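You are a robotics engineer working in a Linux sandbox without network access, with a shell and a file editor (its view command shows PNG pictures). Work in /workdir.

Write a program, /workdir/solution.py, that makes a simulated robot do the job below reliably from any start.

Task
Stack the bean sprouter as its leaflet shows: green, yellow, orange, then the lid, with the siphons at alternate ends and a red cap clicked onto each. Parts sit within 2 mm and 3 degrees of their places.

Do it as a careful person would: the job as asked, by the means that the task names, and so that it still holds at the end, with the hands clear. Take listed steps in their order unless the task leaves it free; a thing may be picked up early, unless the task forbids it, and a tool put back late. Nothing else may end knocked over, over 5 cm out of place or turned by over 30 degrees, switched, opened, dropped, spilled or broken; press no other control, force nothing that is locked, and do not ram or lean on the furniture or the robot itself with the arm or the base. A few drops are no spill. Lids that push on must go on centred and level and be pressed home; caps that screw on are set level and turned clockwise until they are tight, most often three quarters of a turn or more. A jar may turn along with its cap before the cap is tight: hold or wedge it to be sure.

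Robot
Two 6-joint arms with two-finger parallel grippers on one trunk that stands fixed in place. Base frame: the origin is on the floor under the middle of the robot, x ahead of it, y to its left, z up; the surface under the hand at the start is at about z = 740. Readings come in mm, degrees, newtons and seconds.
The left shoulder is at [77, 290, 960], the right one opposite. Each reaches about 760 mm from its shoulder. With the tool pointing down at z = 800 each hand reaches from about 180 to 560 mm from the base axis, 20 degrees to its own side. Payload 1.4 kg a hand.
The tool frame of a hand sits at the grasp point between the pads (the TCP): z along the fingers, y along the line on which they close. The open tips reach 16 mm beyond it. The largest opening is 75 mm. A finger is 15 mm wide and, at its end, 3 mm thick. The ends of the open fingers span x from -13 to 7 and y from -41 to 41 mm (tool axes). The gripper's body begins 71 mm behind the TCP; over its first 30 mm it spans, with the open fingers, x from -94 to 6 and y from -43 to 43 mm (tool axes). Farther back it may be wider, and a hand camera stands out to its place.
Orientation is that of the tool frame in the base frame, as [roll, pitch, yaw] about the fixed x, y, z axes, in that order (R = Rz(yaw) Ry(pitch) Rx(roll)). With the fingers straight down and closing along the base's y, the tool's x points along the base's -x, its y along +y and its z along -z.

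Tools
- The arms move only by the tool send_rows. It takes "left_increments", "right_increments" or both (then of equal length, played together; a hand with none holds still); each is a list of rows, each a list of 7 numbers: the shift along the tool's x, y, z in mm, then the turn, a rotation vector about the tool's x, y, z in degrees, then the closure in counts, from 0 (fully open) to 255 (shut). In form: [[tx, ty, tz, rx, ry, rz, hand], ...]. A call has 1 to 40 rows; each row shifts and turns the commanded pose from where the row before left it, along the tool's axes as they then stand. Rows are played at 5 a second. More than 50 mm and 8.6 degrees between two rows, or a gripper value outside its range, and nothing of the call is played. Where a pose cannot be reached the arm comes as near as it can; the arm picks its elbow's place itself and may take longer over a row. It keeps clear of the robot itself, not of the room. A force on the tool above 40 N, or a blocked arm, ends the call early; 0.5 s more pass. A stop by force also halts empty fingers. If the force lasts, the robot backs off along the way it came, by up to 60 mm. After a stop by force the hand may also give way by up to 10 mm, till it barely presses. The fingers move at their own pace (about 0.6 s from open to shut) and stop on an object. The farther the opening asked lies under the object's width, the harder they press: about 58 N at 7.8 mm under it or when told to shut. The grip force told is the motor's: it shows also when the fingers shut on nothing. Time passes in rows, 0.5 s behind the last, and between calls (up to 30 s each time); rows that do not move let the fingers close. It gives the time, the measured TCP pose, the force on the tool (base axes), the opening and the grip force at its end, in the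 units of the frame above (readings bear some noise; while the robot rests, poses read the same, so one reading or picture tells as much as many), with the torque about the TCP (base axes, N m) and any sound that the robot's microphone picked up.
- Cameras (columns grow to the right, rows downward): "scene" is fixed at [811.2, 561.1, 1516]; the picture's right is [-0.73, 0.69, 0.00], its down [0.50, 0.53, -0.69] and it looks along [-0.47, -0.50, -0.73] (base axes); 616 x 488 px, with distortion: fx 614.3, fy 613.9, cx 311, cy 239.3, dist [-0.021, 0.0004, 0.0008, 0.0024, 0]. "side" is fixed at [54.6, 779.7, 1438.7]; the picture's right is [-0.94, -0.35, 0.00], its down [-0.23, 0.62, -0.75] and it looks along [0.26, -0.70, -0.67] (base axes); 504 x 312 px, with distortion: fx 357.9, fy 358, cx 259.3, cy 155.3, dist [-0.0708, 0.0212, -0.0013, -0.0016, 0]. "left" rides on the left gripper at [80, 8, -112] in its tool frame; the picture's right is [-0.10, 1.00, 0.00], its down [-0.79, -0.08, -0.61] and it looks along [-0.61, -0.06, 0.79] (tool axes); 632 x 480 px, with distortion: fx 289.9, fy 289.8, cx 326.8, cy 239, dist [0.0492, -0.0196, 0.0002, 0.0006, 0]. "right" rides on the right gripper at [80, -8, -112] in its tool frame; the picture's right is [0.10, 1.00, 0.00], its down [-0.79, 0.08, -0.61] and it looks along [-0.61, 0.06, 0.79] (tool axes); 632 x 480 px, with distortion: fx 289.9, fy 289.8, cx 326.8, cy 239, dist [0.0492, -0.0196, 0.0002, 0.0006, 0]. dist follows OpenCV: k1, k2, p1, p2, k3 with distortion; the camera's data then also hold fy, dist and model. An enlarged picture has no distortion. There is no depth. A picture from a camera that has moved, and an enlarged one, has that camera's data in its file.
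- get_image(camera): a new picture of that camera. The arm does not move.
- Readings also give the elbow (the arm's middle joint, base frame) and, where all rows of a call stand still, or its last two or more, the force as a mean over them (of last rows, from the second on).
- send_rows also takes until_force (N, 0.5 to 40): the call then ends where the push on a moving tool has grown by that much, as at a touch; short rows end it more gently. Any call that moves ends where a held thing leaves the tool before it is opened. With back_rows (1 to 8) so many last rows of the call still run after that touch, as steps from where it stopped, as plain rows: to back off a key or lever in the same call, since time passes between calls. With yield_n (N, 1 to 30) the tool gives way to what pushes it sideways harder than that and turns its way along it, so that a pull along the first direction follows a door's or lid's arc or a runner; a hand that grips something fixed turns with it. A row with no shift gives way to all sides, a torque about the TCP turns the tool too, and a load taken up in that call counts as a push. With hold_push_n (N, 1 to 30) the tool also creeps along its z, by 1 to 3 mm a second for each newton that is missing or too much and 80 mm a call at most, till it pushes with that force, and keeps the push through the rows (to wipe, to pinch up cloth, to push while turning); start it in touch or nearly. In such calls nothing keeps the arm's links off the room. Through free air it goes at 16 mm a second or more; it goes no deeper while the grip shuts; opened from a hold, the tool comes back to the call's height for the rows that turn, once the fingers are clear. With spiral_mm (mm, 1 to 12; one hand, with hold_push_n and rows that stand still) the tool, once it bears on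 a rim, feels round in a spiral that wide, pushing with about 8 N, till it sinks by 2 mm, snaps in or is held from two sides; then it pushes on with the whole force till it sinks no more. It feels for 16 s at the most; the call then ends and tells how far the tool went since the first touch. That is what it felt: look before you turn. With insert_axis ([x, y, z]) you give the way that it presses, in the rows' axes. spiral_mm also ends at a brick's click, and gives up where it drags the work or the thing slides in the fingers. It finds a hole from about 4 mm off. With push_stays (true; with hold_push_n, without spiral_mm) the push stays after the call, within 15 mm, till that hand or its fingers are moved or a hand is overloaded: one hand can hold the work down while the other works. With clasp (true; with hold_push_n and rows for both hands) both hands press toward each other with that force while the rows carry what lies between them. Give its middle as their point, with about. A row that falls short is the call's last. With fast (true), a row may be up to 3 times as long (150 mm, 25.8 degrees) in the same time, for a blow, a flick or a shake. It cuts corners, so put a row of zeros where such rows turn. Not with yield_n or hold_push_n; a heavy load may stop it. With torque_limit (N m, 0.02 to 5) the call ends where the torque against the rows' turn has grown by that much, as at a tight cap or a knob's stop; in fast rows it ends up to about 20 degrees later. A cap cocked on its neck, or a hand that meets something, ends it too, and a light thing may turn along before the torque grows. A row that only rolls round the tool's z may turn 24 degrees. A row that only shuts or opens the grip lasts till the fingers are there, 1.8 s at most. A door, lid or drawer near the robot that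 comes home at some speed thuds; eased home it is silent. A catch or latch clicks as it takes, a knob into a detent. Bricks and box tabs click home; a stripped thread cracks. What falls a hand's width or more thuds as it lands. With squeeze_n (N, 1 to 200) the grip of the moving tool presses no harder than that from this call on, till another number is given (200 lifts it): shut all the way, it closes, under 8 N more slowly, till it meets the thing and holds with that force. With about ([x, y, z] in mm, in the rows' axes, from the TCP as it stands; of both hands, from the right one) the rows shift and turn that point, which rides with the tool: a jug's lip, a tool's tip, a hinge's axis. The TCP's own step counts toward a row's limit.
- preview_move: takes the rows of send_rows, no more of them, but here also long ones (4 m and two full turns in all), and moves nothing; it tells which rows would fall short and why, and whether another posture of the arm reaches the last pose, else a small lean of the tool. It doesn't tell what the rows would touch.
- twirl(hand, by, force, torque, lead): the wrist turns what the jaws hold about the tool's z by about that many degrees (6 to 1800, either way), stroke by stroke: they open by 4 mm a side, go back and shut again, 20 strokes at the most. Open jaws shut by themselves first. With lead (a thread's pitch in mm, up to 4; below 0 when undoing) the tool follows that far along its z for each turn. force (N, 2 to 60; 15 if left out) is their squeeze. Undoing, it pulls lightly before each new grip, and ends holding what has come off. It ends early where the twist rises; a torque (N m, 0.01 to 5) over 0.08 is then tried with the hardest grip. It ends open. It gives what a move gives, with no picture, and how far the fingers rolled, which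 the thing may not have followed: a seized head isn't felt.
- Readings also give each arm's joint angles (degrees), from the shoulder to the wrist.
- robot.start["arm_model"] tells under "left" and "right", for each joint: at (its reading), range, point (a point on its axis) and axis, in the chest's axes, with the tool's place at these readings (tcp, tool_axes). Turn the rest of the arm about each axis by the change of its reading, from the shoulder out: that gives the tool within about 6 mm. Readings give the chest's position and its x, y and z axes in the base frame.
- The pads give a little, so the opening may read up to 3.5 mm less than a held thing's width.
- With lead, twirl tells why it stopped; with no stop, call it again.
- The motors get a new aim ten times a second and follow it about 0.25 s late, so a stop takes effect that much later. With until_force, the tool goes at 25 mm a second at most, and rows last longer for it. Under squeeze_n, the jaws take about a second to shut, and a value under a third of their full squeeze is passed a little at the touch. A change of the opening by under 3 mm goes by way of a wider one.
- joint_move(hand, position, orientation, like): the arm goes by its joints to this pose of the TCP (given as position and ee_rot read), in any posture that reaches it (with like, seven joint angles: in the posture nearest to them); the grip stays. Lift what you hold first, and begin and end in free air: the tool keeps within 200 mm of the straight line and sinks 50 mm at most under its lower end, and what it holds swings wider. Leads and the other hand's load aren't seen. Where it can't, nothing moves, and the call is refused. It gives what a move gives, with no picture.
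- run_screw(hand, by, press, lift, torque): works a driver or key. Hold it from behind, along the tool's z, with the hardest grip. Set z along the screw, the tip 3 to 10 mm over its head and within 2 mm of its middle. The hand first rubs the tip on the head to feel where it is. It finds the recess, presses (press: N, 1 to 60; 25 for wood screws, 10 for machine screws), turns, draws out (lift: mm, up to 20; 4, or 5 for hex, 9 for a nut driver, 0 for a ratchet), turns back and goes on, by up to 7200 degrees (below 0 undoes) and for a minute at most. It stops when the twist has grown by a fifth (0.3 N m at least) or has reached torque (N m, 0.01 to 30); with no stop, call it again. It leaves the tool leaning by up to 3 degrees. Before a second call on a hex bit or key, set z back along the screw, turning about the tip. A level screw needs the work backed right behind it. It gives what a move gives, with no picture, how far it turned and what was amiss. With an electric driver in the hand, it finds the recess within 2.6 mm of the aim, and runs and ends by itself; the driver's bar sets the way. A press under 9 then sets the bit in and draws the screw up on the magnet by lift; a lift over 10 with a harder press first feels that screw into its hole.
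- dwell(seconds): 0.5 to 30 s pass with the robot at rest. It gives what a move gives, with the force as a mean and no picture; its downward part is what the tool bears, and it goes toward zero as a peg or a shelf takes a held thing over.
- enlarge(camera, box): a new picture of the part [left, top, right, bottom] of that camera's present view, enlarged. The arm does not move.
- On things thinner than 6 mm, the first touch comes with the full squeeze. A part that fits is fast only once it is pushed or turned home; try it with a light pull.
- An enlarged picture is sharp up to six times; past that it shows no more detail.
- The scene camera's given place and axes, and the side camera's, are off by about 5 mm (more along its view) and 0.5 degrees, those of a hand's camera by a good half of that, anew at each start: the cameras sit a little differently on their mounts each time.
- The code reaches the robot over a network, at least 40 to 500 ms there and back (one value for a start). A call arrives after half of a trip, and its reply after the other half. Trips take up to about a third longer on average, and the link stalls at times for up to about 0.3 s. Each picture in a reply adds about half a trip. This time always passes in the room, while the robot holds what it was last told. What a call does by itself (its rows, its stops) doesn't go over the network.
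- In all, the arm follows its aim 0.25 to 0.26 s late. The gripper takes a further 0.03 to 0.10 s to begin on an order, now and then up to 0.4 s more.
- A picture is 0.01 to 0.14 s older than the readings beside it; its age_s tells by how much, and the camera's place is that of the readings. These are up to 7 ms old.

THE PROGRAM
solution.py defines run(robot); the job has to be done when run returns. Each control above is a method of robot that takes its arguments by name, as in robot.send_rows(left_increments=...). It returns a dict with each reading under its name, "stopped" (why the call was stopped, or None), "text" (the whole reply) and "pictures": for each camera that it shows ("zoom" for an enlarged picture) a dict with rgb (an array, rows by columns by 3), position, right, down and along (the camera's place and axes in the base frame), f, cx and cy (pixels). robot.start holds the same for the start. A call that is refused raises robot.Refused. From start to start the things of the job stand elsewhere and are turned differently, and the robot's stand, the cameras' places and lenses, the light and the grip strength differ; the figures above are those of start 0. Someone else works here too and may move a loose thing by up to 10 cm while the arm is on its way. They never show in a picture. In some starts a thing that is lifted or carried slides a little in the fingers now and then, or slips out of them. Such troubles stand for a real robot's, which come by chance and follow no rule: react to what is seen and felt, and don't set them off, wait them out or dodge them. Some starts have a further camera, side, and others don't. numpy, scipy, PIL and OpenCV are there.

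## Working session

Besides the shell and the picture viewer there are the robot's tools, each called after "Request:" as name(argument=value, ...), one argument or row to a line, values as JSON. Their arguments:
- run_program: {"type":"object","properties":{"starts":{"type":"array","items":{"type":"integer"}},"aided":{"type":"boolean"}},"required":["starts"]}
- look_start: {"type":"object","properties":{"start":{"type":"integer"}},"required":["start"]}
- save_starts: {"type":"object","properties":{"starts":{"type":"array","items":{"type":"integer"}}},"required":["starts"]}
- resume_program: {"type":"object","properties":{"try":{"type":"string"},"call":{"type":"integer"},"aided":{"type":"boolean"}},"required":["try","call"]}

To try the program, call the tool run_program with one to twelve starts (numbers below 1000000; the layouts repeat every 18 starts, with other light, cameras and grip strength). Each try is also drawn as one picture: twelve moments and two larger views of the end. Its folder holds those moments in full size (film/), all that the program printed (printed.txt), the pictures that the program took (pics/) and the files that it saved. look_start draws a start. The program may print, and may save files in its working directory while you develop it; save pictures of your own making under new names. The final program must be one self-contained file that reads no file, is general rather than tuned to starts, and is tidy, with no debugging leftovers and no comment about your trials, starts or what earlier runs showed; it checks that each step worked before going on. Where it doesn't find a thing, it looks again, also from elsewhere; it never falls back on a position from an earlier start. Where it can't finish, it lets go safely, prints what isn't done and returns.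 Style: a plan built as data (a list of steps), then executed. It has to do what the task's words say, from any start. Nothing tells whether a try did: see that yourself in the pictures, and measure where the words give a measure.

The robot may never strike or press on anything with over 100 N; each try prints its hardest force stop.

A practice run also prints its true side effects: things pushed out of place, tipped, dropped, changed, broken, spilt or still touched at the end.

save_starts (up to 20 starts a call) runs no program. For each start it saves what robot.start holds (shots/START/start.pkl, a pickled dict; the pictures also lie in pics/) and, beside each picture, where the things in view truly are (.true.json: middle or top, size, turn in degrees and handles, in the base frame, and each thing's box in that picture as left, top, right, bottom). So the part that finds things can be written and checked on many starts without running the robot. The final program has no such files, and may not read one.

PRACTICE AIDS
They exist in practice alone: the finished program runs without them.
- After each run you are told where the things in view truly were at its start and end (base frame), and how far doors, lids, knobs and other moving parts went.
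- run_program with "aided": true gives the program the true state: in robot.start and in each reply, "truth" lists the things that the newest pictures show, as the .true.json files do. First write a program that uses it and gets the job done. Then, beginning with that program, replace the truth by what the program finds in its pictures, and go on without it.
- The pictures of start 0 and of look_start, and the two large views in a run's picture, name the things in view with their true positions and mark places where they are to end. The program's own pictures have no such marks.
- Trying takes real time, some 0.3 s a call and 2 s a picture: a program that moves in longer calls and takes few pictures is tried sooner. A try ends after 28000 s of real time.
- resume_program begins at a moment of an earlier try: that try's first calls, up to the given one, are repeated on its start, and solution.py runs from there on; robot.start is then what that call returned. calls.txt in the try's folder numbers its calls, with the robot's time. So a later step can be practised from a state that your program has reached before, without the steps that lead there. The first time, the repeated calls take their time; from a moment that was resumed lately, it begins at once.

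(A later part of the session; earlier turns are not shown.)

Request:
run_program(
  starts=[121,122,123,124,125,126,127,128,129,130,131,132],
)

```text
start 121: the program ran to its end; ended at 530 s after 462 calls; force stops 0; side effects: none; picture: runs/041_start121/film.png
truly, at the start (base frame, mm): sprouter drip dish middle [424.0, 198.0, 763.0], turned 3.0 degrees; green seed tray middle [313.0, 397.0, 762.0], turned -68.0 degrees; yellow seed tray middle [563.0, 27.0, 762.0], turned -92.0 degrees; orange seed tray middle [533.0, 368.0, 762.0], turned 11.0 degrees; sprouter lid middle [366.0, -116.0, 756.0], turned -174.0 degrees; siphon cap middle [373.0, 94.0, 750.0], turned -35.0 degrees; siphon cap middle [273.0, 196.0, 750.0], turned -123.0 degrees; siphon cap middle [430.0, 46.0, 750.0], turned 149.0 degrees; cone disc middle [314.0, -275.0, 771.0], turned -90.0 degrees; cone disc middle [404.0, -275.0, 771.0], turned -90.0 degrees; cone disc middle [314.0, -370.0, 771.0], turned -90.0 degrees; red sealing ring middle [504.0, -270.0, 761.0], turned -90.0 degrees; cone disc middle [404.0, -370.0, 771.0], turned -90.0 degrees; drying board middle [414.0, -370.0, 760.0], turned -90.0 degrees; drum hood middle [504.0, -370.0, 777.0], turned -90.0 degrees
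truly, at the end (base frame, mm): sprouter drip dish middle [424.0, 198.0, 763.0], turned 3.0 degrees; green seed tray middle [424.0, 198.0, 800.0], turned 3.0 degrees; yellow seed tray middle [424.0, 198.0, 836.0], turned -177.0 degrees; orange seed tray middle [424.0, 197.0, 872.0], turned 3.0 degrees; sprouter lid middle [424.0, 197.0, 902.0], turned -177.0 degrees; siphon cap middle [466.0, 200.0, 801.0], turned -32.0 degrees; siphon cap middle [382.0, 195.0, 837.0], turned -14.0 degrees; siphon cap middle [465.0, 199.0, 873.0], turned -179.0 degrees; cone disc middle [314.0, -275.0, 771.0], turned -90.0 degrees; sprouter leaflet middle [744.0, 203.0, 873.0], turned -88.0 degrees; red sealing ring middle [504.0, -270.0, 761.0], turned -90.0 degrees
green on dish: 0.1 mm and 0.2 degrees off
cap on green: clicked
yellow on green: 0.6 mm and 0.1 degrees off
cap on yellow: clicked
orange on yellow: 0.5 mm and 0.1 degrees off
cap on orange: clicked
lid on orange: 0.5 mm and 0.2 degrees off
The sprouter is stacked.

start 122: the program ran to its end; ended at 466 s after 536 calls; force stops 0; side effects: none; picture: runs/041_start122/film.png
truly, at the start (base frame, mm): sprouter drip dish middle [443.0, 119.0, 763.0], turned -87.0 degrees; green seed tray middle [303.0, 317.0, 762.0], turned -90.0 degrees; yellow seed tray middle [528.0, -79.0, 762.0], turned -116.0 degrees; orange seed tray middle [491.0, 330.0, 762.0], turned -86.0 degrees; sprouter lid middle [356.0, -91.0, 756.0], turned -85.0 degrees; siphon cap middle [311.0, 134.0, 750.0], turned -7.0 degrees; siphon cap middle [292.0, 57.0, 750.0], turned -94.0 degrees; siphon cap middle [256.0, -20.0, 750.0], turned -49.0 degrees; cone disc middle [314.0, -325.0, 771.0], turned -90.0 degrees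; cone disc middle [404.0, -325.0, 771.0], turned -90.0 degrees; red sealing ring middle [504.0, -320.0, 761.0], turned -90.0 degrees; cone disc middle [314.0, -420.0, 771.0], turned -90.0 degrees; cone disc middle [404.0, -420.0, 771.0], turned -90.0 degrees
truly, at the end (base frame, mm): sprouter drip dish middle [443.0, 119.0, 763.0], turned -87.0 degrees; green seed tray middle [443.0, 119.0, 800.0], turned 93.0 degrees; yellow seed tray middle [443.0, 120.0, 836.0], turned -87.0 degrees; orange seed tray middle [444.0, 120.0, 872.0], turned 92.0 degrees; sprouter lid middle [444.0, 120.0, 902.0], turned -88.0 degrees; siphon cap middle [441.0, 161.0, 801.0], turned 25.0 degrees; siphon cap middle [445.0, 78.0, 837.0], turned 35.0 degrees; siphon cap middle [442.0, 161.0, 873.0], turned -105.0 degrees; cone disc middle [404.0, -325.0, 771.0], turned -90.0 degrees; red sealing ring middle [504.0, -320.0, 761.0], turned -90.0 degrees; cone disc middle [314.0, -325.0, 771.0], turned -90.0 degrees; sprouter leaflet middle [751.0, 188.0, 873.0], turned -83.0 degrees; cone disc middle [404.0, -420.0, 771.0], turned -90.0 degrees; drum hood middle [504.0, -420.0, 777.0], turned -90.0 degrees
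green on dish: 0.2 mm and 0.0 degrees off
cap on green: clicked
yellow on green: 0.5 mm and 0.1 degrees off
cap on yellow: clicked
orange onto yellow: orange not seen where expected
orange on yellow: 0.4 mm and 0.3 degrees off
cap on orange: clicked
lid on orange: 0.4 mm and 0.0 degrees off
The sprouter is stacked.

start 123: the program ran to its end; ended at 415 s after 471 calls; force stops 0; side effects: none; picture: runs/041_start123/film.png
truly, at the start (base frame, mm): sprouter drip dish middle [452.0, 57.0, 763.0], turned 1.0 degrees; green seed tray middle [307.0, 257.0, 762.0], turned -97.0 degrees; yellow seed tray middle [512.0, -161.0, 762.0], turned -120.0 degrees; orange seed tray middle [472.0, 301.0, 762.0], turned 108.0 degrees; sprouter lid middle [314.0, -252.0, 756.0], turned 81.0 degrees; siphon cap middle [307.0, 27.0, 750.0], turned -160.0 degrees; siphon cap middle [289.0, 87.0, 750.0], turned -161.0 degrees; siphon cap middle [333.0, -43.0, 750.0], turned -3.0 degrees; cone disc middle [354.0, -425.0, 771.0], turned -90.0 degrees; cone disc middle [264.0, -425.0, 771.0], turned -90.0 degrees; red sealing ring middle [454.0, -420.0, 761.0], turned -90.0 degrees; cone disc middle [354.0, -520.0, 771.0], turned -90.0 degrees; cone disc middle [264.0, -520.0, 771.0], turned -90.0 degrees; drying board middle [364.0, -520.0, 760.0], turned -90.0 degrees; drum hood middle [454.0, -520.0, 777.0], turned -90.0 degrees; sprouter leaflet middle [716.0, 71.0, 873.0], turned -91.0 degrees
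truly, at the end (base frame, mm): sprouter drip dish middle [452.0, 57.0, 763.0], turned 1.0 degrees; green seed tray middle [452.0, 57.0, 800.0], turned 1.0 degrees; yellow seed tray middle [451.0, 57.0, 836.0], turned -179.0 degrees; orange seed tray middle [452.0, 57.0, 872.0], turned 1.0 degrees; sprouter lid middle [451.0, 57.0, 902.0], turned 1.0 degrees; siphon cap middle [494.0, 58.0, 801.0], turned 172.0 degrees; siphon cap middle [409.0, 56.0, 837.0], turned -38.0 degrees; siphon cap middle [494.0, 58.0, 873.0], turned 99.0 degrees; sprouter leaflet middle [716.0, 71.0, 873.0], turned -91.0 degrees
green on dish: 0.5 mm and 0.0 degrees off
cap onto green: cap 3 not seen where expected
cap on green: clicked
yellow on green: 0.4 mm and 0.2 degrees off
cap on yellow: clicked
orange on yellow: 0.2 mm and 0.1 degrees off
cap on orange: clicked
lid on orange: 0.2 mm and 0.1 degrees off
The sprouter is stacked.

start 124: the program ran to its end; ended at 483 s after 508 calls; force stops 0; side effects: none; picture: runs/041_start124/film.png
truly, at the start (base frame, mm): sprouter drip dish middle [385.0, 158.0, 763.0], turned -2.0 degrees; green seed tray middle [251.0, 314.0, 762.0], turned -87.0 degrees; yellow seed tray middle [459.0, -17.0, 762.0], turned 99.0 degrees; orange seed tray middle [507.0, 369.0, 762.0], turned 91.0 degrees; sprouter lid middle [258.0, -40.0, 756.0], turned -86.0 degrees; siphon cap middle [276.0, 99.0, 750.0], turned -22.0 degrees; siphon cap middle [207.0, 120.0, 750.0], turned -8.0 degrees; siphon cap middle [282.0, 180.0, 750.0], turned -170.0 degrees; cone disc middle [354.0, -325.0, 771.0], turned -90.0 degrees; cone disc middle [264.0, -325.0, 771.0], turned -90.0 degrees; red sealing ring middle [454.0, -320.0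, 761.0], turned -90.0 degrees; sprouter leaflet middle [659.0, 38.0, 873.0], turned -93.0 degrees; cone disc middle [354.0, -420.0, 771.0], turned -90.0 degrees; drying board middle [364.0, -420.0, 760.0], turned -90.0 degrees; drum hood middle [454.0, -420.0, 777.0], turned -90.0 degrees
truly, at the end (base frame, mm): sprouter drip dish middle [385.0, 158.0, 763.0], turned -2.0 degrees; green seed tray middle [384.0, 159.0, 800.0], turned -2.0 degrees; yellow seed tray middle [385.0, 158.0, 836.0], turned 178.0 degrees; orange seed tray middle [384.0, 159.0, 872.0], turned -2.0 degrees; sprouter lid middle [385.0, 158.0, 902.0], turned -2.0 degrees; siphon cap middle [426.0, 157.0, 801.0], turned -22.0 degrees; siphon cap middle [426.0, 158.0, 873.0], turned -70.0 degrees; siphon cap middle [343.0, 160.0, 837.0], turned -171.0 degrees; sprouter leaflet middle [659.0, 38.0, 873.0], turned -93.0 degrees; cone disc middle [264.0, -325.0, 771.0], turned -90.0 degrees; red sealing ring middle [454.0, -320.0, 761.0], turned -90.0 degrees
green on dish: 0.5 mm and 0.0 degrees off
cap on green: clicked
yellow on green: 0.5 mm and 0.1 degrees off
cap on yellow: clicked
orange on yellow: 0.2 mm and 0.1 degrees off
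cap on orange: clicked
lid on orange: 0.5 mm and 0.0 degrees off
The sprouter is stacked.

start 125: the program ran to its end; ended at 555 s after 505 calls; force stops 0; side effects: none; picture: runs/041_start125/film.png
truly, at the start (base frame, mm): sprouter drip dish middle [384.0, -4.0, 763.0], turned -63.0 degrees; green seed tray middle [289.0, 234.0, 762.0], turned 14.0 degrees; yellow seed tray middle [479.0, -204.0, 762.0], turned -90.0 degrees; orange seed tray middle [465.0, 296.0, 762.0], turned -101.0 degrees; sprouter lid middle [319.0, -210.0, 756.0], turned 116.0 degrees; siphon cap middle [253.0, 107.0, 750.0], turned -93.0 degrees; siphon cap middle [195.0, 48.0, 750.0], turned 104.0 degrees; siphon cap middle [205.0, -5.0, 750.0], turned 34.0 degrees; cone disc middle [354.0, -425.0, 771.0], turned -90.0 degrees; cone disc middle [264.0, -425.0, 771.0], turned -90.0 degrees; red sealing ring middle [454.0, -420.0, 761.0], turned -90.0 degrees; cone disc middle [354.0, -520.0, 771.0], turned -90.0 degrees; cone disc middle [264.0, -520.0, 771.0], turned -90.0 degrees; drying board middle [364.0, -520.0, 760.0], turned -90.0 degrees; drum hood middle [454.0, -520.0, 777.0], turned -90.0 degrees; white parting disc middle [354.0, -615.0, 781.0], turned -90.0 degrees
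truly, at the end (base frame, mm): sprouter drip dish middle [384.0, -4.0, 763.0], turned -63.0 degrees; green seed tray middle [384.0, -3.0, 800.0], turned -63.0 degrees; yellow seed tray middle [384.0, -4.0, 836.0], turned 117.0 degrees; orange seed tray middle [385.0, -4.0, 872.0], turned -63.0 degrees; sprouter lid middle [385.0, -4.0, 902.0], turned 117.0 degrees; siphon cap middle [403.0, -41.0, 801.0], turned -126.0 degrees; siphon cap middle [404.0, -41.0, 873.0], turned 145.0 degrees; siphon cap middle [365.0, 34.0, 837.0], turned 31.0 degrees; cone disc middle [354.0, -425.0, 771.0], turned -90.0 degrees; cone disc middle [264.0, -425.0, 771.0], turned -90.0 degrees; red sealing ring middle [454.0, -420.0, 761.0], turned -90.0 degrees; sprouter leaflet middle [678.0, 9.0, 873.0], turned -91.0 degrees; cone disc middle [354.0, -520.0, 771.0], turned -90.0 degrees; drum hood middle [454.0, -520.0, 777.0], turned -90.0 degrees; cone disc middle [264.0, -520.0, 771.0], turned -90.0 degrees; drying board middle [364.0, -520.0, 760.0], turned -90.0 degrees
green on dish: 0.2 mm and 0.3 degrees off
cap on green: clicked
yellow on green: 0.6 mm and 0.1 degrees off
cap on yellow: clicked
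orange on yellow: 0.5 mm and 0.1 degrees off
cap onto orange: the right hand fell short
cap onto orange: the right hand fell short
cap on orange: clicked
lid on orange: 0.5 mm and 0.2 degrees off
The sprouter is stacked.

start 126: the program ran to its end; ended at 775 s after 491 calls; force stops 0; side effects: none; picture: runs/041_start126/film.png
truly, at the start (base frame, mm): sprouter drip dish middle [411.0, 45.0, 763.0], turned 89.0 degrees; green seed tray middle [313.0, 353.0, 762.0], turned 70.0 degrees; yellow seed tray middle [489.0, -167.0, 762.0], turned 111.0 degrees; orange seed tray middle [542.0, 310.0, 762.0], turned -121.0 degrees; sprouter lid middle [301.0, -153.0, 756.0], turned 134.0 degrees; siphon cap middle [316.0, 200.0, 750.0], turned -49.0 degrees; siphon cap middle [267.0, 156.0, 750.0], turned 11.0 degrees; siphon cap middle [253.0, 107.0, 750.0], turned 77.0 degrees; cone disc middle [264.0, -375.0, 771.0], turned -90.0 degrees; cone disc middle [354.0, -375.0, 771.0], turned -90.0 degrees; red sealing ring middle [454.0, -370.0, 761.0], turned -90.0 degrees; cone disc middle [264.0, -470.0, 771.0], turned -90.0 degrees; cone disc middle [354.0, -470.0, 771.0], turned -90.0 degrees; drying board middle [364.0, -470.0, 760.0], turned -90.0 degrees; drum hood middle [454.0, -470.0, 777.0], turned -90.0 degrees; sprouter leaflet middle [689.0, -31.0, 873.0], turned -91.0 degrees
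truly, at the end (base frame, mm): sprouter drip dish middle [411.0, 45.0, 763.0], turned 89.0 degrees; green seed tray middle [411.0, 46.0, 800.0], turned -91.0 degrees; yellow seed tray middle [412.0, 45.0, 836.0], turned 89.0 degrees; orange seed tray middle [411.0, 46.0, 872.0], turned -91.0 degrees; sprouter lid middle [411.0, 46.0, 902.0], turned 90.0 degrees; siphon cap middle [411.0, 4.0, 801.0], turned 10.0 degrees; siphon cap middle [412.0, 87.0, 837.0], turned -154.0 degrees; siphon cap middle [411.0, 4.0, 873.0], turned -118.0 degrees; sprouter leaflet middle [689.0, -31.0, 873.0], turned -91.0 degrees; cone disc middle [354.0, -375.0, 771.0], turned -90.0 degrees; cone disc middle [264.0, -375.0, 771.0], turned -90.0 degrees; red sealing ring middle [454.0, -370.0, 761.0], turned -90.0 degrees
green onto dish: green not seen where expected
green on dish: 0.4 mm and 0.1 degrees off
cap on green: clicked
yellow on green: 1.0 mm and 0.2 degrees off
cap on yellow: clicked
orange on yellow: 0.8 mm and 0.1 degrees off
cap on orange: clicked
lid on orange: 0.2 mm and 0.1 degrees off
The sprouter is stacked.

start 127: the program ran to its end; ended at 614 s after 519 calls; force stops 0; side effects: none; picture: runs/041_start127/film.png
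truly, at the start (base frame, mm): sprouter drip dish middle [476.0, -39.0, 763.0], turned -167.0 degrees; green seed tray middle [293.0, 165.0, 762.0], turned -97.0 degrees; yellow seed tray middle [440.0, -337.0, 762.0], turned 178.0 degrees; orange seed tray middle [485.0, 204.0, 762.0], turned 108.0 degrees; sprouter lid middle [307.0, -167.0, 756.0], turned -95.0 degrees; siphon cap middle [235.0, 60.0, 750.0], turned -2.0 degrees; siphon cap middle [248.0, -13.0, 750.0], turned 37.0 degrees; siphon cap middle [323.0, 7.0, 750.0], turned -93.0 degrees; cone disc middle [354.0, -475.0, 771.0], turned -90.0 degrees; cone disc middle [264.0, -475.0, 771.0], turned -90.0 degrees; red sealing ring middle [454.0, -470.0, 761.0], turned -90.0 degrees; cone disc middle [354.0, -570.0, 771.0], turned -90.0 degrees; cone disc middle [264.0, -570.0, 771.0], turned -90.0 degrees; drying board middle [364.0, -570.0, 760.0], turned -90.0 degrees; drum hood middle [454.0, -570.0, 777.0], turned -90.0 degrees
truly, at the end (base frame, mm): sprouter drip dish middle [476.0, -39.0, 763.0], turned -167.0 degrees; green seed tray middle [477.0, -39.0, 800.0], turned 13.0 degrees; yellow seed tray middle [477.0, -39.0, 836.0], turned -166.0 degrees; orange seed tray middle [477.0, -38.0, 872.0], turned 14.0 degrees; sprouter lid middle [477.0, -38.0, 902.0], turned -166.0 degrees; siphon cap middle [518.0, -28.0, 873.0], turned -64.0 degrees; siphon cap middle [436.0, -49.0, 837.0], turned -85.0 degrees; siphon cap middle [518.0, -29.0, 801.0], turned -125.0 degrees; sprouter leaflet middle [695.0, -36.0, 873.0], turned -96.0 degrees
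green on dish: 0.4 mm and 0.2 degrees off
cap on green: clicked
yellow on green: 0.8 mm and 0.0 degrees off
cap on yellow: clicked
orange on yellow: 0.4 mm and 0.1 degrees off
cap on orange: clicked
lid on orange: 0.4 mm and 0.1 degrees off
The sprouter is stacked.

start 128: the program ran to its end; ended at 629 s after 514 calls; force stops 0; side effects: none; picture: runs/041_start128/film.png
truly, at the start (base frame, mm): sprouter drip dish middle [550.0, 112.0, 763.0], turned 176.0 degrees; green seed tray middle [401.0, 333.0, 762.0], turned 97.0 degrees; yellow seed tray middle [622.0, -164.0, 762.0], turned -5.0 degrees; orange seed tray middle [565.0, 273.0, 762.0], turned 82.0 degrees; sprouter lid middle [446.0, -177.0, 756.0], turned -91.0 degrees; siphon cap middle [434.0, 48.0, 750.0], turned 173.0 degrees; siphon cap middle [351.0, 177.0, 750.0], turned 21.0 degrees; siphon cap middle [462.0, -5.0, 750.0], turned -63.0 degrees; cone disc middle [364.0, -375.0, 771.0], turned -90.0 degrees; cone disc middle [454.0, -375.0, 771.0], turned -90.0 degrees; red sealing ring middle [554.0, -370.0, 761.0], turned -90.0 degrees; cone disc middle [364.0, -470.0, 771.0], turned -90.0 degrees; cone disc middle [454.0, -470.0, 771.0], turned -90.0 degrees; drying board middle [464.0, -470.0, 760.0], turned -90.0 degrees
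truly, at the end (base frame, mm): sprouter drip dish middle [550.0, 112.0, 763.0], turned 176.0 degrees; green seed tray middle [550.0, 111.0, 800.0], turned 176.0 degrees; yellow seed tray middle [551.0, 111.0, 836.0], turned -4.0 degrees; orange seed tray middle [550.0, 111.0, 872.0], turned 176.0 degrees; sprouter lid middle [550.0, 111.0, 902.0], turned -4.0 degrees; siphon cap middle [508.0, 114.0, 801.0], turned 4.0 degrees; siphon cap middle [508.0, 114.0, 873.0], turned -14.0 degrees; siphon cap middle [592.0, 108.0, 837.0], turned -83.0 degrees; sprouter leaflet middle [805.0, 164.0, 873.0], turned -78.0 degrees; cone disc middle [454.0, -375.0, 771.0], turned -90.0 degrees; cone disc middle [364.0, -375.0, 771.0], turned -90.0 degrees; red sealing ring middle [554.0, -370.0, 761.0], turned -90.0 degrees
green on dish: 0.1 mm and 0.2 degrees off
cap on green: clicked
yellow on green: 0.5 mm and 0.2 degrees off
cap on yellow: clicked
orange on yellow: 0.4 mm and 0.0 degrees off
cap on orange: clicked
lid onto orange: lid not seen where expected
lid on orange: 0.3 mm and 0.2 degrees off
The sprouter is stacked.

start 129: the program ran to its end; ended at 512 s after 491 calls; force stops 0; side effects: none; picture: runs/041_start129/film.png
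truly, at the start (base frame, mm): sprouter drip dish middle [431.0, 76.0, 763.0], turned 92.0 degrees; green seed tray middle [273.0, 393.0, 762.0], turned 43.0 degrees; yellow seed tray middle [443.0, -117.0, 762.0], turned 73.0 degrees; orange seed tray middle [520.0, 419.0, 762.0], turned -157.0 degrees; sprouter lid middle [296.0, -115.0, 756.0], turned -89.0 degrees; siphon cap middle [272.0, 204.0, 750.0], turned 0.0 degrees; siphon cap middle [241.0, 164.0, 750.0], turned -29.0 degrees; siphon cap middle [304.0, 18.0, 750.0], turned 106.0 degrees; cone disc middle [354.0, -325.0, 771.0], turned -90.0 degrees; cone disc middle [264.0, -325.0, 771.0], turned -90.0 degrees; red sealing ring middle [454.0, -320.0, 761.0], turned -90.0 degrees; cone disc middle [354.0, -420.0, 771.0], turned -90.0 degrees; cone disc middle [264.0, -420.0, 771.0], turned -90.0 degrees; drying board middle [364.0, -420.0, 760.0], turned -90.0 degrees; drum hood middle [454.0, -420.0, 777.0], turned -90.0 degrees; sprouter leaflet middle [671.0, 80.0, 873.0], turned -85.0 degrees
truly, at the end (base frame, mm): sprouter drip dish middle [431.0, 76.0, 763.0], turned 92.0 degrees; green seed tray middle [431.0, 76.0, 800.0], turned -88.0 degrees; yellow seed tray middle [432.0, 77.0, 836.0], turned 92.0 degrees; orange seed tray middle [432.0, 77.0, 872.0], turned -88.0 degrees; sprouter lid middle [431.0, 77.0, 902.0], turned -88.0 degrees; siphon cap middle [431.0, 119.0, 837.0], turned -13.0 degrees; siphon cap middle [433.0, 35.0, 873.0], turned -12.0 degrees; siphon cap middle [433.0, 34.0, 801.0], turned -57.0 degrees; sprouter leaflet middle [671.0, 80.0, 873.0], turned -85.0 degrees; red sealing ring middle [454.0, -320.0, 761.0], turned -90.0 degrees
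green onto dish: green not seen where expected
green on dish: 0.1 mm and 0.1 degrees off
cap on green: clicked
yellow on green: 0.6 mm and 0.0 degrees off
cap on yellow: clicked
orange on yellow: 0.3 mm and 0.1 degrees off
cap on orange: clicked
lid onto orange: lid has left the fingers
lid on orange: 0.7 mm and 0.1 degrees off
The sprouter is stacked.

start 130: the program ran to its end; ended at 557 s after 487 calls; force stops 0; side effects: none; picture: runs/041_start130/film.png
truly, at the start (base frame, mm): sprouter drip dish middle [474.0, 78.0, 763.0], turned 57.0 degrees; green seed tray middle [337.0, 329.0, 762.0], turned -48.0 degrees; yellow seed tray middle [492.0, -116.0, 762.0], turned -93.0 degrees; orange seed tray middle [522.0, 328.0, 762.0], turned 93.0 degrees; sprouter lid middle [333.0, -172.0, 756.0], turned -109.0 degrees; siphon cap middle [263.0, 93.0, 750.0], turned 89.0 degrees; siphon cap middle [306.0, 41.0, 750.0], turned 48.0 degrees; siphon cap middle [310.0, 167.0, 750.0], turned 114.0 degrees; cone disc middle [314.0, -375.0, 771.0], turned -90.0 degrees; cone disc middle [404.0, -375.0, 771.0], turned -90.0 degrees; red sealing ring middle [504.0, -370.0, 761.0], turned -90.0 degrees; cone disc middle [314.0, -470.0, 771.0], turned -90.0 degrees; cone disc middle [404.0, -470.0, 771.0], turned -90.0 degrees; drying board middle [414.0, -470.0, 760.0], turned -90.0 degrees; drum hood middle [504.0, -470.0, 777.0], turned -90.0 degrees; white parting disc middle [404.0, -565.0, 781.0], turned -90.0 degrees
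truly, at the end (base frame, mm): sprouter drip dish middle [474.0, 78.0, 763.0], turned 57.0 degrees; green seed tray middle [474.0, 78.0, 800.0], turned 57.0 degrees; yellow seed tray middle [474.0, 78.0, 836.0], turned -122.0 degrees; orange seed tray middle [474.0, 78.0, 872.0], turned 57.0 degrees; sprouter lid middle [474.0, 78.0, 902.0], turned -123.0 degrees; siphon cap middle [497.0, 114.0, 801.0], turned -29.0 degrees; siphon cap middle [452.0, 43.0, 837.0], turned -174.0 degrees; sprouter leaflet middle [718.0, 130.0, 873.0], turned -96.0 degrees; cone disc middle [314.0, -375.0, 771.0], turned -90.0 degrees; cone disc middle [404.0, -375.0, 771.0], turned -90.0 degrees
green on dish: 0.9 mm and 0.0 degrees off
cap on green: clicked
yellow on green: 0.6 mm and 0.0 degrees off
cap on yellow: clicked
orange on yellow: 0.7 mm and 0.1 degrees off
cap on orange: clicked
lid onto orange: lid has left the fingers
lid on orange: 0.6 mm and 0.1 degrees off
The sprouter is stacked.

start 131: the program ran to its end; ended at 665 s after 466 calls; force stops 0; side effects: none; picture: runs/041_start131/film.png
truly, at the start (base frame, mm): sprouter drip dish middle [455.0, 159.0, 763.0], turned 113.0 degrees; green seed tray middle [262.0, 373.0, 762.0], turned -100.0 degrees; yellow seed tray middle [488.0, -62.0, 762.0], turned 106.0 degrees; orange seed tray middle [471.0, 413.0, 762.0], turned -140.0 degrees; sprouter lid middle [282.0, -13.0, 756.0], turned 70.0 degrees; siphon cap middle [348.0, 219.0, 750.0], turned 166.0 degrees; siphon cap middle [246.0, 223.0, 750.0], turned -88.0 degrees; siphon cap middle [282.0, 111.0, 750.0], turned 22.0 degrees; cone disc middle [354.0, -275.0, 771.0], turned -90.0 degrees; cone disc middle [264.0, -275.0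, 771.0], turned -90.0 degrees; red sealing ring middle [454.0, -270.0, 761.0], turned -90.0 degrees; cone disc middle [354.0, -370.0, 771.0], turned -90.0 degrees; sprouter leaflet middle [683.0, 240.0, 873.0], turned -91.0 degrees; cone disc middle [264.0, -370.0, 771.0], turned -90.0 degrees; drying board middle [364.0, -370.0, 760.0], turned -90.0 degrees; drum hood middle [454.0, -370.0, 777.0], turned -90.0 degrees
truly, at the end (base frame, mm): sprouter drip dish middle [455.0, 159.0, 763.0], turned 113.0 degrees; green seed tray middle [455.0, 159.0, 800.0], turned -66.0 degrees; yellow seed tray middle [455.0, 160.0, 836.0], turned 113.0 degrees; orange seed tray middle [455.0, 159.0, 872.0], turned -67.0 degrees; sprouter lid middle [455.0, 159.0, 902.0], turned 113.0 degrees; siphon cap middle [472.0, 121.0, 801.0], turned 146.0 degrees; siphon cap middle [439.0, 198.0, 837.0], turned -124.0 degrees; siphon cap middle [472.0, 121.0, 873.0], turned 135.0 degrees; sprouter leaflet middle [683.0, 240.0, 873.0], turned -91.0 degrees; cone disc middle [354.0, -275.0, 771.0], turned -90.0 degrees; red sealing ring middle [454.0, -270.0, 761.0], turned -90.0 degrees; cone disc middle [264.0, -275.0, 771.0], turned -90.0 degrees; drum hood middle [454.0, -370.0, 777.0], turned -90.0 degrees; cone disc middle [354.0, -370.0, 771.0], turned -90.0 degrees
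green on dish: 0.2 mm and 0.3 degrees off
cap on green: clicked
yellow on green: 0.4 mm and 0.2 degrees off
cap on yellow: clicked
orange on yellow: 0.3 mm and 0.0 degrees off
cap on orange: clicked
lid on orange: 0.2 mm and 0.1 degrees off
The sprouter is stacked.

start 132: the program ran to its end; ended at 587 s after 623 calls; force stops 0; side effects: none; picture: runs/041_start132/film.png
truly, at the start (base frame, mm): sprouter drip dish middle [533.0, 99.0, 763.0], turned -159.0 degrees; green seed tray middle [382.0, 299.0, 762.0], turned 79.0 degrees; yellow seed tray middle [572.0, -232.0, 762.0], turned 26.0 degrees; orange seed tray middle [608.0, 293.0, 762.0], turned -17.0 degrees; sprouter lid middle [383.0, -233.0, 756.0], turned 82.0 degrees; siphon cap middle [416.0, 16.0, 750.0], turned -111.0 degrees; siphon cap middle [459.0, -65.0, 750.0], turned 95.0 degrees; siphon cap middle [506.0, -59.0, 750.0], turned -46.0 degrees; cone disc middle [364.0, -425.0, 771.0], turned -90.0 degrees; cone disc middle [454.0, -425.0, 771.0], turned -90.0 degrees; cone disc middle [364.0, -520.0, 771.0], turned -90.0 degrees; red sealing ring middle [554.0, -420.0, 761.0], turned -90.0 degrees; cone disc middle [454.0, -520.0, 771.0], turned -90.0 degrees; drying board middle [464.0, -520.0, 760.0], turned -90.0 degrees; drum hood middle [554.0, -520.0, 777.0], turned -90.0 degrees; cone disc middle [364.0, -615.0, 771.0], turned -90.0 degrees
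truly, at the end (base frame, mm): sprouter drip dish middle [533.0, 99.0, 763.0], turned -159.0 degrees; green seed tray middle [534.0, 99.0, 800.0], turned -159.0 degrees; yellow seed tray middle [534.0, 100.0, 836.0], turned 21.0 degrees; orange seed tray middle [534.0, 100.0, 872.0], turned -159.0 degrees; sprouter lid middle [533.0, 100.0, 902.0], turned -159.0 degrees; siphon cap middle [495.0, 84.0, 801.0], turned 75.0 degrees; siphon cap middle [495.0, 84.0, 873.0], turned 101.0 degrees; siphon cap middle [573.0, 115.0, 837.0], turned -25.0 degrees; sprouter leaflet middle [775.0, -13.0, 873.0], turned -89.0 degrees; cone disc middle [454.0, -425.0, 771.0], turned -90.0 degrees; red sealing ring middle [554.0, -420.0, 761.0], turned -90.0 degrees; cone disc middle [364.0, -425.0, 771.0], turned -90.0 degrees
green on dish: 0.4 mm and 0.1 degrees off
cap on green: clicked
yellow on green: 0.7 mm and 0.0 degrees off
cap on yellow: clicked
orange on yellow: 0.3 mm and 0.1 degrees off
cap on orange: clicked
lid on orange: 0.8 mm and 0.0 degrees off
The sprouter is stacked.
```

```bash
cd /workdir && sed -n 1050,1540p solution.py
```

```text
    def accept(self, view, name, fit):
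        relation = self.world.relation(view.camera + " camera", name)
        self.world.belief.update(*relation, inv(view.pose) @ fit.pose, fit.information, self.noise(view, name))
        view.pose = self.world.frame(view.camera + " camera")

    def review(self, sights):
        """Fits each sight in turn and takes in the good fits."""
        fits = []
        for view, name, piece in sights:
            fits.append(self.match(view, name, piece=piece))
            if verdict(fits[-1]):
                self.accept(view, name, fits[-1])
        return fits

    def explain(self, view, name, fit):
        """Tries whether a fit is poor because an arm has given way or the part has shifted; if so, takes that in."""
        world, chosen = self.world, {}
        function, names = world.relation(view.camera + " camera", name)
        arms = {source: spread(*world.GIVE) for source in names if source.endswith("offsets")}
        shifted = {name: world.nudge(name)}
        held_cap = name in CAPS and name in world.parent
        if fit.seen < 0.2 or (arms and held_cap):
            return False
        for slack in [arms] * bool(arms) + [{**arms, **shifted}]:
            if fit.support < 0.85 or fit.surprise > 4:
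                freer = self.match(view, name, slack=world.belief.effect(function, slack))
                needed = max((fit.support + 0.1) * (fit.surprise < 4), 0.8 if held_cap else 0.68)
                if verdict(freer) and freer.seen > 0.3 and freer.support > needed:
                    fit, chosen = freer, slack
        for source, covariance in chosen.items():
            world.belief.loosen(source, covariance)
        if chosen:
            self.accept(view, name, fit)
        return bool(chosen)

    def reconsider(self, sights, fits):
        """Where several cameras contradict each other, tries a fresh start that begins with the fixed ones."""
        world, before = self.world, copy.deepcopy(self.world.belief)
        names = {sight.name for sight in sights}
        if len({sight.view.camera for sight in sights}) < 2 or names & world.covered:
            return fits
        for hand in {sight.view.camera for sight in sights}.intersection(HANDS):
            world.belief.loosen(hand + " offsets", spread(*world.GIVE))
        for name in names.difference(CAPS):
            world.belief.loosen(name, world.nudge(name))
        self.review(sorted(sights, key=lambda sight: sight.view.camera in HANDS))
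        second = self.review(sights)
        if agreement(second) > agreement(fits) + 0.1:
            return second
        world.belief = before
        return fits

    def track(self, sights):
        """For each part sighted: whether some view shows it where it is believed to be, or None if none can tell."""
        world = self.world
        sights = [sight for sight in sights
                  if sight.view and (sight.name not in CAPS or sight.view.scale(world.frame(sight.name)[:3, 3]) > 1)]
        fits = self.review(sights)
        for i, (view, name, piece) in enumerate(sights):
            before = copy.deepcopy(world.belief)
            if not piece and name not in world.covered and self.explain(view, name, fits[i]):
                second = self.review(sights)
                if agreement(second) > agreement(fits):
                    fits = second
                else:
                    world.belief = before
        if {verdict(fit) for sight, fit in zip(sights, fits) if not sight.piece} >= {True, False}:
            fits = self.reconsider(sights, fits)
        verdicts = [(sight.piece or sight.name, verdict(fit)) for sight, fit in zip(sights, fits)]
        return {name: next((seen for seen in (True, False) if (name, seen) in verdicts), None) for name in PARTS}

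    def look(self, cameras, names):
        """Tracks parts in enlarged pictures."""
        caps, boxes = [name for name in names if name in CAPS], [name for name in names if name not in CAPS]
        sights = []
        for camera in cameras:
            if boxes:
                view = self.take(camera, np.vstack([self.around(name) for name in boxes]))
                sights += [Sight(view, name) for name in boxes]
            for cap in caps:
                view = self.take(camera, np.vstack([self.around(cap), self.around(cap) - (0, 0, 12)]))
                sights.append(Sight(view, cap))
                sights += [Sight(view, name, "siphon") for name in boxes if cap in self.world.parent]
        return self.track(sights)

    def aimed(self, view):
        """Whether it is known well enough which way the camera looks."""
        doubt = self.world.belief.doubt(*self.world.relation(None, view.camera + " camera"))
        return np.trace(doubt[3:5, 3:5]) < 2.5

    def scan(self, camera):
        """Tracks the known parts in a whole picture and looks for the others; returns the verdicts on the known."""
        world, view = self.world, self.take(camera)
        for name in world.in_view():
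            if name in TRAYS and not self.aimed(view):
                self.recognise(view, name, box_candidates(view, name, world.frame(name)[2, 3]))
        verdicts = self.track([Sight(view, name) for name in world.in_view() if self.aimed(view)])
        for name in PARTS:
            view.pose = world.frame(camera + " camera")
            if name in world.known or not (name in TRAYS or self.aimed(view)):
                continue
            if name in CAPS:
                self.find_cap(view, name)
            elif name != "lid" or "dish" in world.known:  # The dish's rim would pass for the lid.
                height = world.frame(name)[2, 3] if name in world.base_of else TABLE
                self.recognise(view, name, box_candidates(view, name, height))
        if (world.leaflet is None or not self.surveyed) and self.aimed(view):
            foot, score = leaflet_foot(view)
            if score > self.leaflet_score:
                world.leaflet, self.leaflet_score = foot, score
        return verdicts

    def vacant(self, name, T):
        """Whether a part could be at T, for all that is known of the others."""
        if min(norm(T[:2, 3] - arm.base[:2]) for arm in self.world.arms.values()) > 680:
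            return False
        if self.world.leaflet is not None and apply(inv(self.world.leaflet), T[:3, 3])[0] > 60 * (name not in CAPS):
            return False
        rivals = [rival for rival in self.world.known if rival != name and (rival in CAPS) == (name in CAPS)]
        apart = 13 if name in CAPS else 95 if name == "lid" and T[2, 3] == TABLE else 30
        return all(norm((self.world.frame(rival) - T) @ (0, 0, 10, 1)) > apart for rival in rivals)

    def shows_siphon(self, view, name, T):
        """Whether the siphon of a tray at T would be in plain sight, and the picture has it there."""
        spots, blocks = apply(T, SIPHON + 4 * RING), self.world.blocks([name])[1:] + part_blocks(name, T)
        clear = in_sight(view.pose[:3, 3], spots, blocks, self.arms_before(view)) & view.shows(view.project(spots))
        return clear.all() and siphon_contrast(view, T) > 0.48

    def recognise(self, view, name, guesses, doubt=STANDING):
        """Takes the guess that an enlarged picture bears out, if there is one."""
        world, new = self.world, name not in self.world.known
        former = world.belief.mean.get(name)
        for guess in guesses:
            if not self.vacant(name, guess):
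                continue
            if former is not None and guess[:3, 0] @ former[:3, 0] < 0:
                guess = guess @ turn(z=180)
            if new:
                world.belief.set(name, guess, doubt)
            fit = self.match(view, name, guess, 14)
            if fit.support < 0.4 or fit.seen < 0.45:
                continue
            close = self.take(view.camera, self.around(name, fit.pose))
            fit = self.match(close, name, fit.pose, 5)
            if not convincing(name, fit):
                continue
            if new and name in TRAYS and name not in world.base_of:
                ends = [end for end in (pose(), turn(z=180)) if self.shows_siphon(close, name, fit.pose @ end)]
                if len(ends) != 1:
                    continue
                world.belief.mean[name] = guess @ ends[0]
                fit = self.match(close, name, fit.pose @ ends[0], 2)
            self.accept(close, name, fit)
            world.known.add(name)
            view.pose = close.pose
            return
        if new and former is not None:
            world.belief.mean[name] = former

    def find_fallen(self, camera, name):
        """Looks for a tray or the lid that lies on other things, not far from where it was last."""
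        world, view, former = self.world, self.take(camera), self.world.frame(name)
        for guess in box_candidates(view, name, TABLE + 18):
            if name in world.known or norm((guess - former)[:2, 3]) > 200 or not self.aimed(view):
                continue
            close, fits = self.take(camera, apply(guess, corners(name, 30))), []
            for rest in box_rests():
                world.belief.set(name, guess @ rest, FALLEN)
                fits.append(self.match(close, name))
            world.belief.mean[name] = former
            best = max(fits, key=lambda fit: fit.support * min(fit.seen, 0.6))
            if best.support > 0.5:
                self.recognise(close, name, [best.pose], FALLEN)

    def surface(self, view, pixel):
        """The height of what a small thing at this pixel rests on."""
        heights = [TABLE]
        for name in set(self.world.in_view()) - set(CAPS):
            T = self.world.frame(name) @ shift(z=FLOOR[name])
            if (np.abs(apply(inv(T), view.on_plane(pixel, T[2, 3] + CAP_RADIUS))[:2]) < HALF).all():
                heights.append(T[2, 3])
        return max(heights)

    def find_cap(self, view, name):
        """Tries the red spots in turn; once the work has begun, a cap may also lie or stand on its head."""
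        world, former = self.world, self.world.belief.mean.get(name)
        near = (300, 100) if former is None else former[:2, 3]
        rests = cap_rests() if self.surveyed else [pose()]
        spots = [(view.on_plane(pixel, self.surface(view, pixel) + 9.5) - (0, 0, 9.5), area)
                 for pixel, area in red_spots(view)]
        for foot, area in sorted(spots, key=lambda spot: norm(spot[0][:2] - near)):
            if not (90 < area / view.scale(foot) ** 2 < 700 and self.vacant(name, shift(*foot))):
                continue
            box = self.around(name, shift(*foot))
            close = self.take(view.camera, box)
            fits = [self.try_cap(close, name, shift(*foot) @ rest) for rest in rests]
            if not any(fit.support > 0.75 and fit.seen > 0.6 for fit in fits):
                continue
            poses = [fit.pose for fit in fits if fit.support > 0.45]
            if len(poses) > 1:
                views = [close] + [self.take(camera, box) for camera in self.lenses if camera != view.camera]
                poses.sort(key=lambda T: -sum(self.cap_likeness(each, name, T) for each in views if each))
            self.accept(close, name, self.try_cap(close, name, poses[0]))
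            world.known.add(name)
            return
        if former is not None:
            world.belief.mean[name] = former

    def try_cap(self, view, name, guess):
        self.world.belief.set(name, guess, 0.0)
        self.world.loosen(name, 20, 0.2 if guess[2, 3] < TABLE + 0.1 else 0.5, 0.3, 20 * norm(guess[2, :2]))
        return self.match(view, name, guess, 5)

    def cap_likeness(self, view, name, guess):
        """How well a view bears out a cap's pose: by its outline and, where that faces the camera, its hole."""
        fit = self.try_cap(view, name, guess)
        facing = ramp(-unit(apply(inv(fit.pose), view.pose[:3, 3]))[2], 0.25, 0.5)
        return fit.seen * fit.support * (1 + facing * np.clip(2 * (hole_contrast(view, fit.pose) - 0.25), -0.4, 0.4))

# ------------------------------------------------------------------- moving

class Mover:
    """Brings the tools to true poses by ways that keep clear of everything known."""

    def __init__(self, robot, world):
        self.robot, self.world = robot, world
        self.lowered = 0.0
        self.stations = {hand: self.station_poses(arm) for hand, arm in world.arms.items()}

    def rows(self, hand, readings):
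        arm = self.world.arms[hand]
        closure = round(255 * (1 - arm.opening / OPEN))
        return [[*to_vector(inv(a) @ b).round(4).tolist(), closure] for a, b in zip([arm.reading] + readings, readings)]

    def play(self, hand, readings, **options):
        """Moves through poses as the arm reads them; returns why it was stopped, if it was."""
        rows = self.rows(hand, readings)
        for first in range(0, len(rows), 40):
            reply = self.robot.send_rows(**{hand + "_increments": rows[first:first + 40]}, **options)
            self.world.note(reply)
            if "left the tool" in str(reply["stopped"]):
                self.world.note(self.robot.dwell(seconds=1.0))
            self.check_load(hand)
            if "out of reach" in reply["text"]:
                raise Trouble(f"the {hand} hand fell short")
            if reply["stopped"]:
                return reply["stopped"]
        return None

    def check_load(self, hand):
        name, arm = self.world.load(hand), self.world.arms[hand]
        if name and arm.gap < 0.4 * arm.width:
            self.world.attach(name, None)
            self.world.known.discard(name)
            raise Trouble(f"{name} has left the fingers")

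    def readings(self, hand, poses):
        return [self.world.arms[hand].bent(T, -self.world.offsets(hand)) for T in poses]

    def follow(self, hand, poses):
        stopped = self.play(hand, self.readings(hand, poses))
        if stopped:
            raise Trouble(f"the {hand} hand was stopped: {stopped}")

    def line(self, hand, T, step=12.0):
        self.follow(hand, straight(self.world.frame(hand), T, step))

    def lower(self, hand, depth):
        """A slow stroke downward; where it meets something, the soft arm presses by about 2 N for each mm left."""
        self.lowered += depth
        self.line(hand, shift(z=-depth) @ self.world.frame(hand), 3)

    def rise(self, hand, least=0.0):
        """Takes back the strokes downward, and so their pressure."""
        height, self.lowered = max(self.lowered, least), 0.0
        self.line(hand, shift(z=height) @ self.world.frame(hand), 8)

    def retreat(self, hand):
        """Rises, slanting as far as it takes to get past the robot's body and to stay within reach."""
        now = self.world.frame(hand)
        ways = [straight(now, shift(ahead, 0, share * max(self.lowered, HOVER)) @ now, 8)
                for ahead, share in ((0, 1), (15, 1), (-15, 1), (0, 0.5), (30, 1), (-30, 1), (60, 1))]
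        self.lowered = 0.0
        self.follow(hand, next((way for way in ways if self.playable(hand, way)), []))

    def settle(self, hand, T, tolerance):
        """Repeats a short move until the readings have got there, as friction holds the joints back."""
        for _ in range(4):
            if norm((self.world.frame(hand) - T)[:3, 3] * (1, 1, 0.7)) < tolerance:
                return
            self.line(hand, T, 8)

    def approach(self, hand, T, tolerance):
        """Comes down to T with a run-up that moves every joint the same way each time, so that friction repeats."""
        arm = self.world.arms[hand]
        ways = np.sign(arm.inverse(shift(z=20) @ T) - arm.inverse(T) + (1, 0, 0, 0, 1, 1))
        for repeat in range(5):
            now = self.world.frame(hand)
            aim = between(T, now, 0.35 if repeat else 0)
            run_up = [arm.bent(shift(z=height) @ aim, ways * bias)
                      for height, bias in ((15, 1.2), (15, 1.2), (12, 0.6), (9, 0), (6, 0), (3, 0), (0, 0))]
            self.follow(hand, straight(now, shift(z=max(T[2, 3] + 15 - now[2, 3], 0)) @ now, 7) + run_up)
            if norm((self.world.frame(hand) - T)[:3, 3] * (1, 1, 0.3)) < tolerance + 0.1 * repeat:
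                return

    def grip(self, hand, opening):
        arm = self.world.arms[hand]
        arm.opening = opening
        self.play(hand, [arm.reading])

    def swept(self, hand, poses):
        """The balls of an arm and its load at each pose."""
        world, arm, poses = self.world, self.world.arms[hand], np.asarray(poses)
        balls, name = arm.balls(poses, max(arm.gap, arm.opening)), world.load(hand)
        if name:
            return np.hstack([balls, place_balls(poses @ world.belief.mean[name], part_balls(kind_of(name)))])
        return balls

    def routes(self, hand, A, B, floor, margin):
        """Ways from A to B that rise, draw in or swerve at both ends; the low and direct ones come first."""
        arm = self.world.arms[hand]
        options = np.array([*itertools.product(range(0, 200, 20), (0, 60, 130, 200), (0, -60, 60), (0, 0.5, 0.8, 1))])
        for rise, pull, swerve, slant in options[np.argsort(np.abs(options) @ (1, 0.5, 2, 150), kind="stable")]:
            bends = []
            for T in (A, B):
                up = max(max(min(A[2, 3], B[2, 3]), floor) + rise - T[2, 3], 0)
                x, y = arm.base[:2] - T[:2, 3]
                inward = np.clip(math.hypot(x, y) - 220, 0, pull)
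                step = apply(turn(z=math.degrees(math.atan2(y, x))), (inward, swerve, up))
                bends += [shift(z=(1 - slant) * up) @ T, shift(*step) @ T]
            a, c, b, d = bends
            if self.world.margin(hand, bends + [B]).min() > margin:
                legs = [straight(A, a, 20), straight(a, c, 25), arm.arc(c, d), straight(d, b, 25), straight(b, B, 20)]
                yield [T for leg in legs for T in leg + leg[-1:]]

    def travel(self, hand, goal):
        """Takes the first route with room to spare, or else the one with most."""
        world, start, name = self.world, self.world.frame(hand), self.world.load(hand)
        blocks, neighbour = world.blocks([name], solid=True), world.balls(other(hand))
        hanging = start[2, 3] - self.swept(hand, [start])[0, :, 2].min()
        floor = TABLE + hanging + (40 if name in CAPS else 70)
        needed = min(world.margin(hand, start), np.clip(world.margin(hand, goal), -4, 2)) - 1
        best, most = None, 0.0
        for poses in self.routes(hand, start, goal, floor, needed):
            if world.margin(hand, poses).min() < needed:
                continue
            path = np.array([start] + poses)
            balls = self.swept(hand, path)
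            room = np.minimum(clearance(balls, blocks), ball_clearance(balls, neighbour) - 15)
            upright = [(norm((path - path[i])[:, :2], axis=(1, 2)) < 0.01) & (room > room[i] - 4) for i in (0, -1)]
            least = np.where(np.any(upright, 0), np.inf, room).min()
            if least > most + 2.5 and self.playable(hand, poses):
                best, most = self.paced(hand, path, room), least
            if most > 30:
                break
        if best is None:
            raise Blocked(f"no clear way for the {hand} hand")
        self.follow(hand, best)

    def paced(self, hand, path, room):
        """The path in steps that are the shorter the less room there is, as fast joints lag unevenly."""
        turns = np.abs(np.diff(self.world.arms[hand].inverse(path), axis=0)).max(1)
        allowed = np.clip(ndimage.minimum_filter1d(room, 5)[1:] / 8, 1.5, 7)
        counts = np.maximum(np.ceil(turns / allowed), 1).astype(int)
        return [between(A, B, (i + 1) / count) for A, B, count in zip(path, path[1:], counts) for i in range(count)]

    def playable(self, hand, poses):
        """Asks the robot whether the arm gets through the poses without meeting the robot itself."""
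        rows = self.rows(hand, self.readings(hand, poses[::-1][::1 + len(poses) // 20][::-1]))
        reply = self.robot.preview_move(**{hand + "_increments": rows})
        self.world.listen(reply)
        return "fall short" not in reply["text"]

    @staticmethod
    def station_poses(arm):
        """Tool poses all over an arm's reach, for it to wait and watch at."""
        options = itertools.product(range(-72, 73, 12), range(200, 621, 60), (150, 210, 270, 330),
                                    range(-75, 76, 25), (0, 15, 30, 45))
        poses = np.array([level(*arm.base[:2], TABLE, bearing) @ hand_pose((radius, 0, height), swing, lean)
                          for bearing, radius, height, swing, lean in options])
        return poses[arm.margin(poses, 0) > 3]

    def watch(self, hand, point, way=()):
        """Brings a hand to where it is clear of the other's way and its camera sees a point from another side."""
        world, partner = self.world, other(hand)
        now = world.frame(hand)
        poses = np.concatenate([[now], self.stations[hand]])
        cameras = poses @ world.belief.mean[hand + " camera"]
        rays = point - cameras[:, :3, 3]
        x, y, z = np.einsum("nji,nj->in", cameras[:, :3, :3], rays)
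        framing = ramp(np.abs(np.arctan2(x, z)), 0.3, 1.0) + ramp(np.abs(np.arctan2(y, z) + 0.32), 0.06, 0.45)
        cost = np.abs(norm(rays, axis=1) - 290) + 500 * framing + 200 * ramp(-unit(rays)[:, 2], 0.7, 0.3)
        cost[1:] += 40 + 0.08 * norm(poses[1:, :3, 3] - now[:3, 3], axis=1) + 1e4 * (world.margin(hand, poses[1:]) < 6)
        others = world.arms[partner].balls([world.frame(partner), *way], OPEN)
        if way:
            view = unit(point - (way[-1] @ world.belief.mean[partner + " camera"])[:3, 3])
            cost += 150 * ramp(unit(rays) @ view, 0.55, 1)
        blocks = world.blocks(solid=True)
        probes = point + np.array([(0, 0, 0), (50, 0, 0), (-50, 0, 0), (0, 50, 0), (0, -50, 0)])
        choices = []
        for i in np.argsort(cost)[:np.sum(cost < (1e4 if way else 450))]:
            balls = self.swept(hand, poses[i:i + 1])
            if ball_clearance(balls, others)[0] > 60 and clearance(balls, blocks)[0] > 30:
                choices.append((cost[i] + 250 * (1 - in_sight(cameras[i, :3, 3], probes, [], others[-1]).mean()), i))
            if len(choices) == 40:
                break
        self.visit(hand, [poses[i] for _, i in sorted(choices)[:8]])

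    def park(self, hand):
        """Takes a hand to a place nearby that is well away from all parts."""
        world, now = self.world, self.world.frame(hand)
        poses = np.concatenate([[now], self.stations[hand]])
        poses = poses[np.argsort(norm((poses - now) * (100, 100, 100, 1), axis=(1, 2)))[:1500]]
        balls, blocks = self.swept(hand, poses), world.blocks(solid=True)
        spare = [clearance(balls, blocks[:2]) - 40, clearance(balls, blocks[2:]) - 110,
                 ball_clearance(balls, world.balls(other(hand))) - 60, world.margin(hand, poses) - 6]
        self.visit(hand, poses[np.min(spare, 0) > 0][:80:10])

    def visit(self, hand, poses):
        """Goes to the first of the poses to which there is a way."""
        for T in poses:
            try:
                return None if np.allclose(T, self.world.frame(hand)) else self.travel(hand, T)
            except Trouble:
                continue
        raise Blocked(f"no free place for the {hand} hand")

# ----------------------------------------------------------------- planning

Grasps = namedtuple("Grasps", "poses widths dislikes")
Move = namedtuple("Move", "cost name hand grasp width base seat spare", defaults=[WIDE])


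def grasps(kind):
    """Tool poses in a part's frame, the part's width between the fingers, and how much each is disliked."""
    if kind == "cap":
        holds = [((0, 0, 15), yaw, 2 * CAP_RADIUS, 0.0) for yaw in range(0, 360, 15)]
    elif kind == "lid":
        holds = [((0, 0, 24), way + 90 * ends, 2 * HANDLE[1 - ends], ends) for way in (0, 180) for ends in (0, 1)]
    else:
        x, y = HALF - WALL / 2
        holds = [hold for side, way, offset in itertools.product((-1, 1), (0, 180), (0, -22, 22))
                 for hold in (((offset, side * y, 29), way, WALL, abs(offset) / 25),
                              ((side * x, offset, 29), way + 90, WALL, 0.5 + 0.1 * side + abs(offset) / 25))]
    leans = range(-40, 51, 10) if kind == "cap" else range(-30, 41, 10)
    options = [(hand_pose(point, yaw, lean) @ shift(1.5, 0, -8), width, dislike + (lean / 22) ** 2)
               for point, yaw, width, dislike in holds for lean in leans]
    return Grasps(*map(np.array, zip(*options)))


class Planner:
    """Chooses the hand and the grasp, and a place to set a part down where one grasp won't do."""

    def __init__(self, world):
        self.world = world
        self.grasps = {step.part: grasps(step.part) for step in PLAN}
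        self.failed = {hand: [] for hand in HANDS}
        self.ground = None

    def costs(self, poses, blocks, opening):
        """For each hand and tool pose, how tight it is there and above it for the joints and the fingers."""
        both = np.stack([poses, shift(z=HOVER) @ poses])
        near = [(B, half) for B, half in blocks if norm(B[:3, 3] - poses[:, :3, 3], axis=1).min() < norm(half) + 200]
        near += [(shift(z=TABLE - 106), np.array([2e3, 2e3, 100]))]
        costs = np.full((2, len(poses)), np.inf)
        for cost, hand in zip(costs, HANDS):
            margin = self.world.margin(hand, both).min(0)
            able = margin > 3
            if able.any():
                gaps = np.broadcast_to(opening, able.shape)[able]
                room = np.minimum(*(clearance(self.world.arms[hand].balls(T[able], gaps), near) for T in both))
                tight = 3 * ramp(margin[able], 25, 3) ** 3 + 3 * ramp(room, 14, 2) ** 2
                reach = norm(poses[able, :2, 3] - self.world.arms[hand].base[:2], axis=1)
                cost[able] = np.where(room > 2, tight + reach / 1000, np.inf)
            for T in self.failed[hand]:
                alike = norm((poses - T)[:, :3, :3], axis=(1, 2)) < 0.5
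                cost += (0.6 + 0.6 * alike) * (norm((poses - T)[:, :3, 3], axis=1) < 25)
        return costs

    def grasp_costs(self, kind, T, blocks, spare):
        return self.costs(T @ self.grasps[kind].poses, blocks, self.grasps[kind].widths + spare)

    def best(self, name, picking, placing, base, seat):
        poses, widths, dislikes = self.grasps[kind_of(name)]
        total = picking + placing + dislikes
        hand, grasp = np.unravel_index(np.argmin(total), total.shape)
        return Move(total[hand, grasp], name, HANDS[hand], poses[grasp], widths[grasp], base, seat)

    def direct(self, names, base, below, options):
        """The best move of one of the parts to one of the seats on a base at below, and what placing costs."""
        kind = kind_of(names[0])
```

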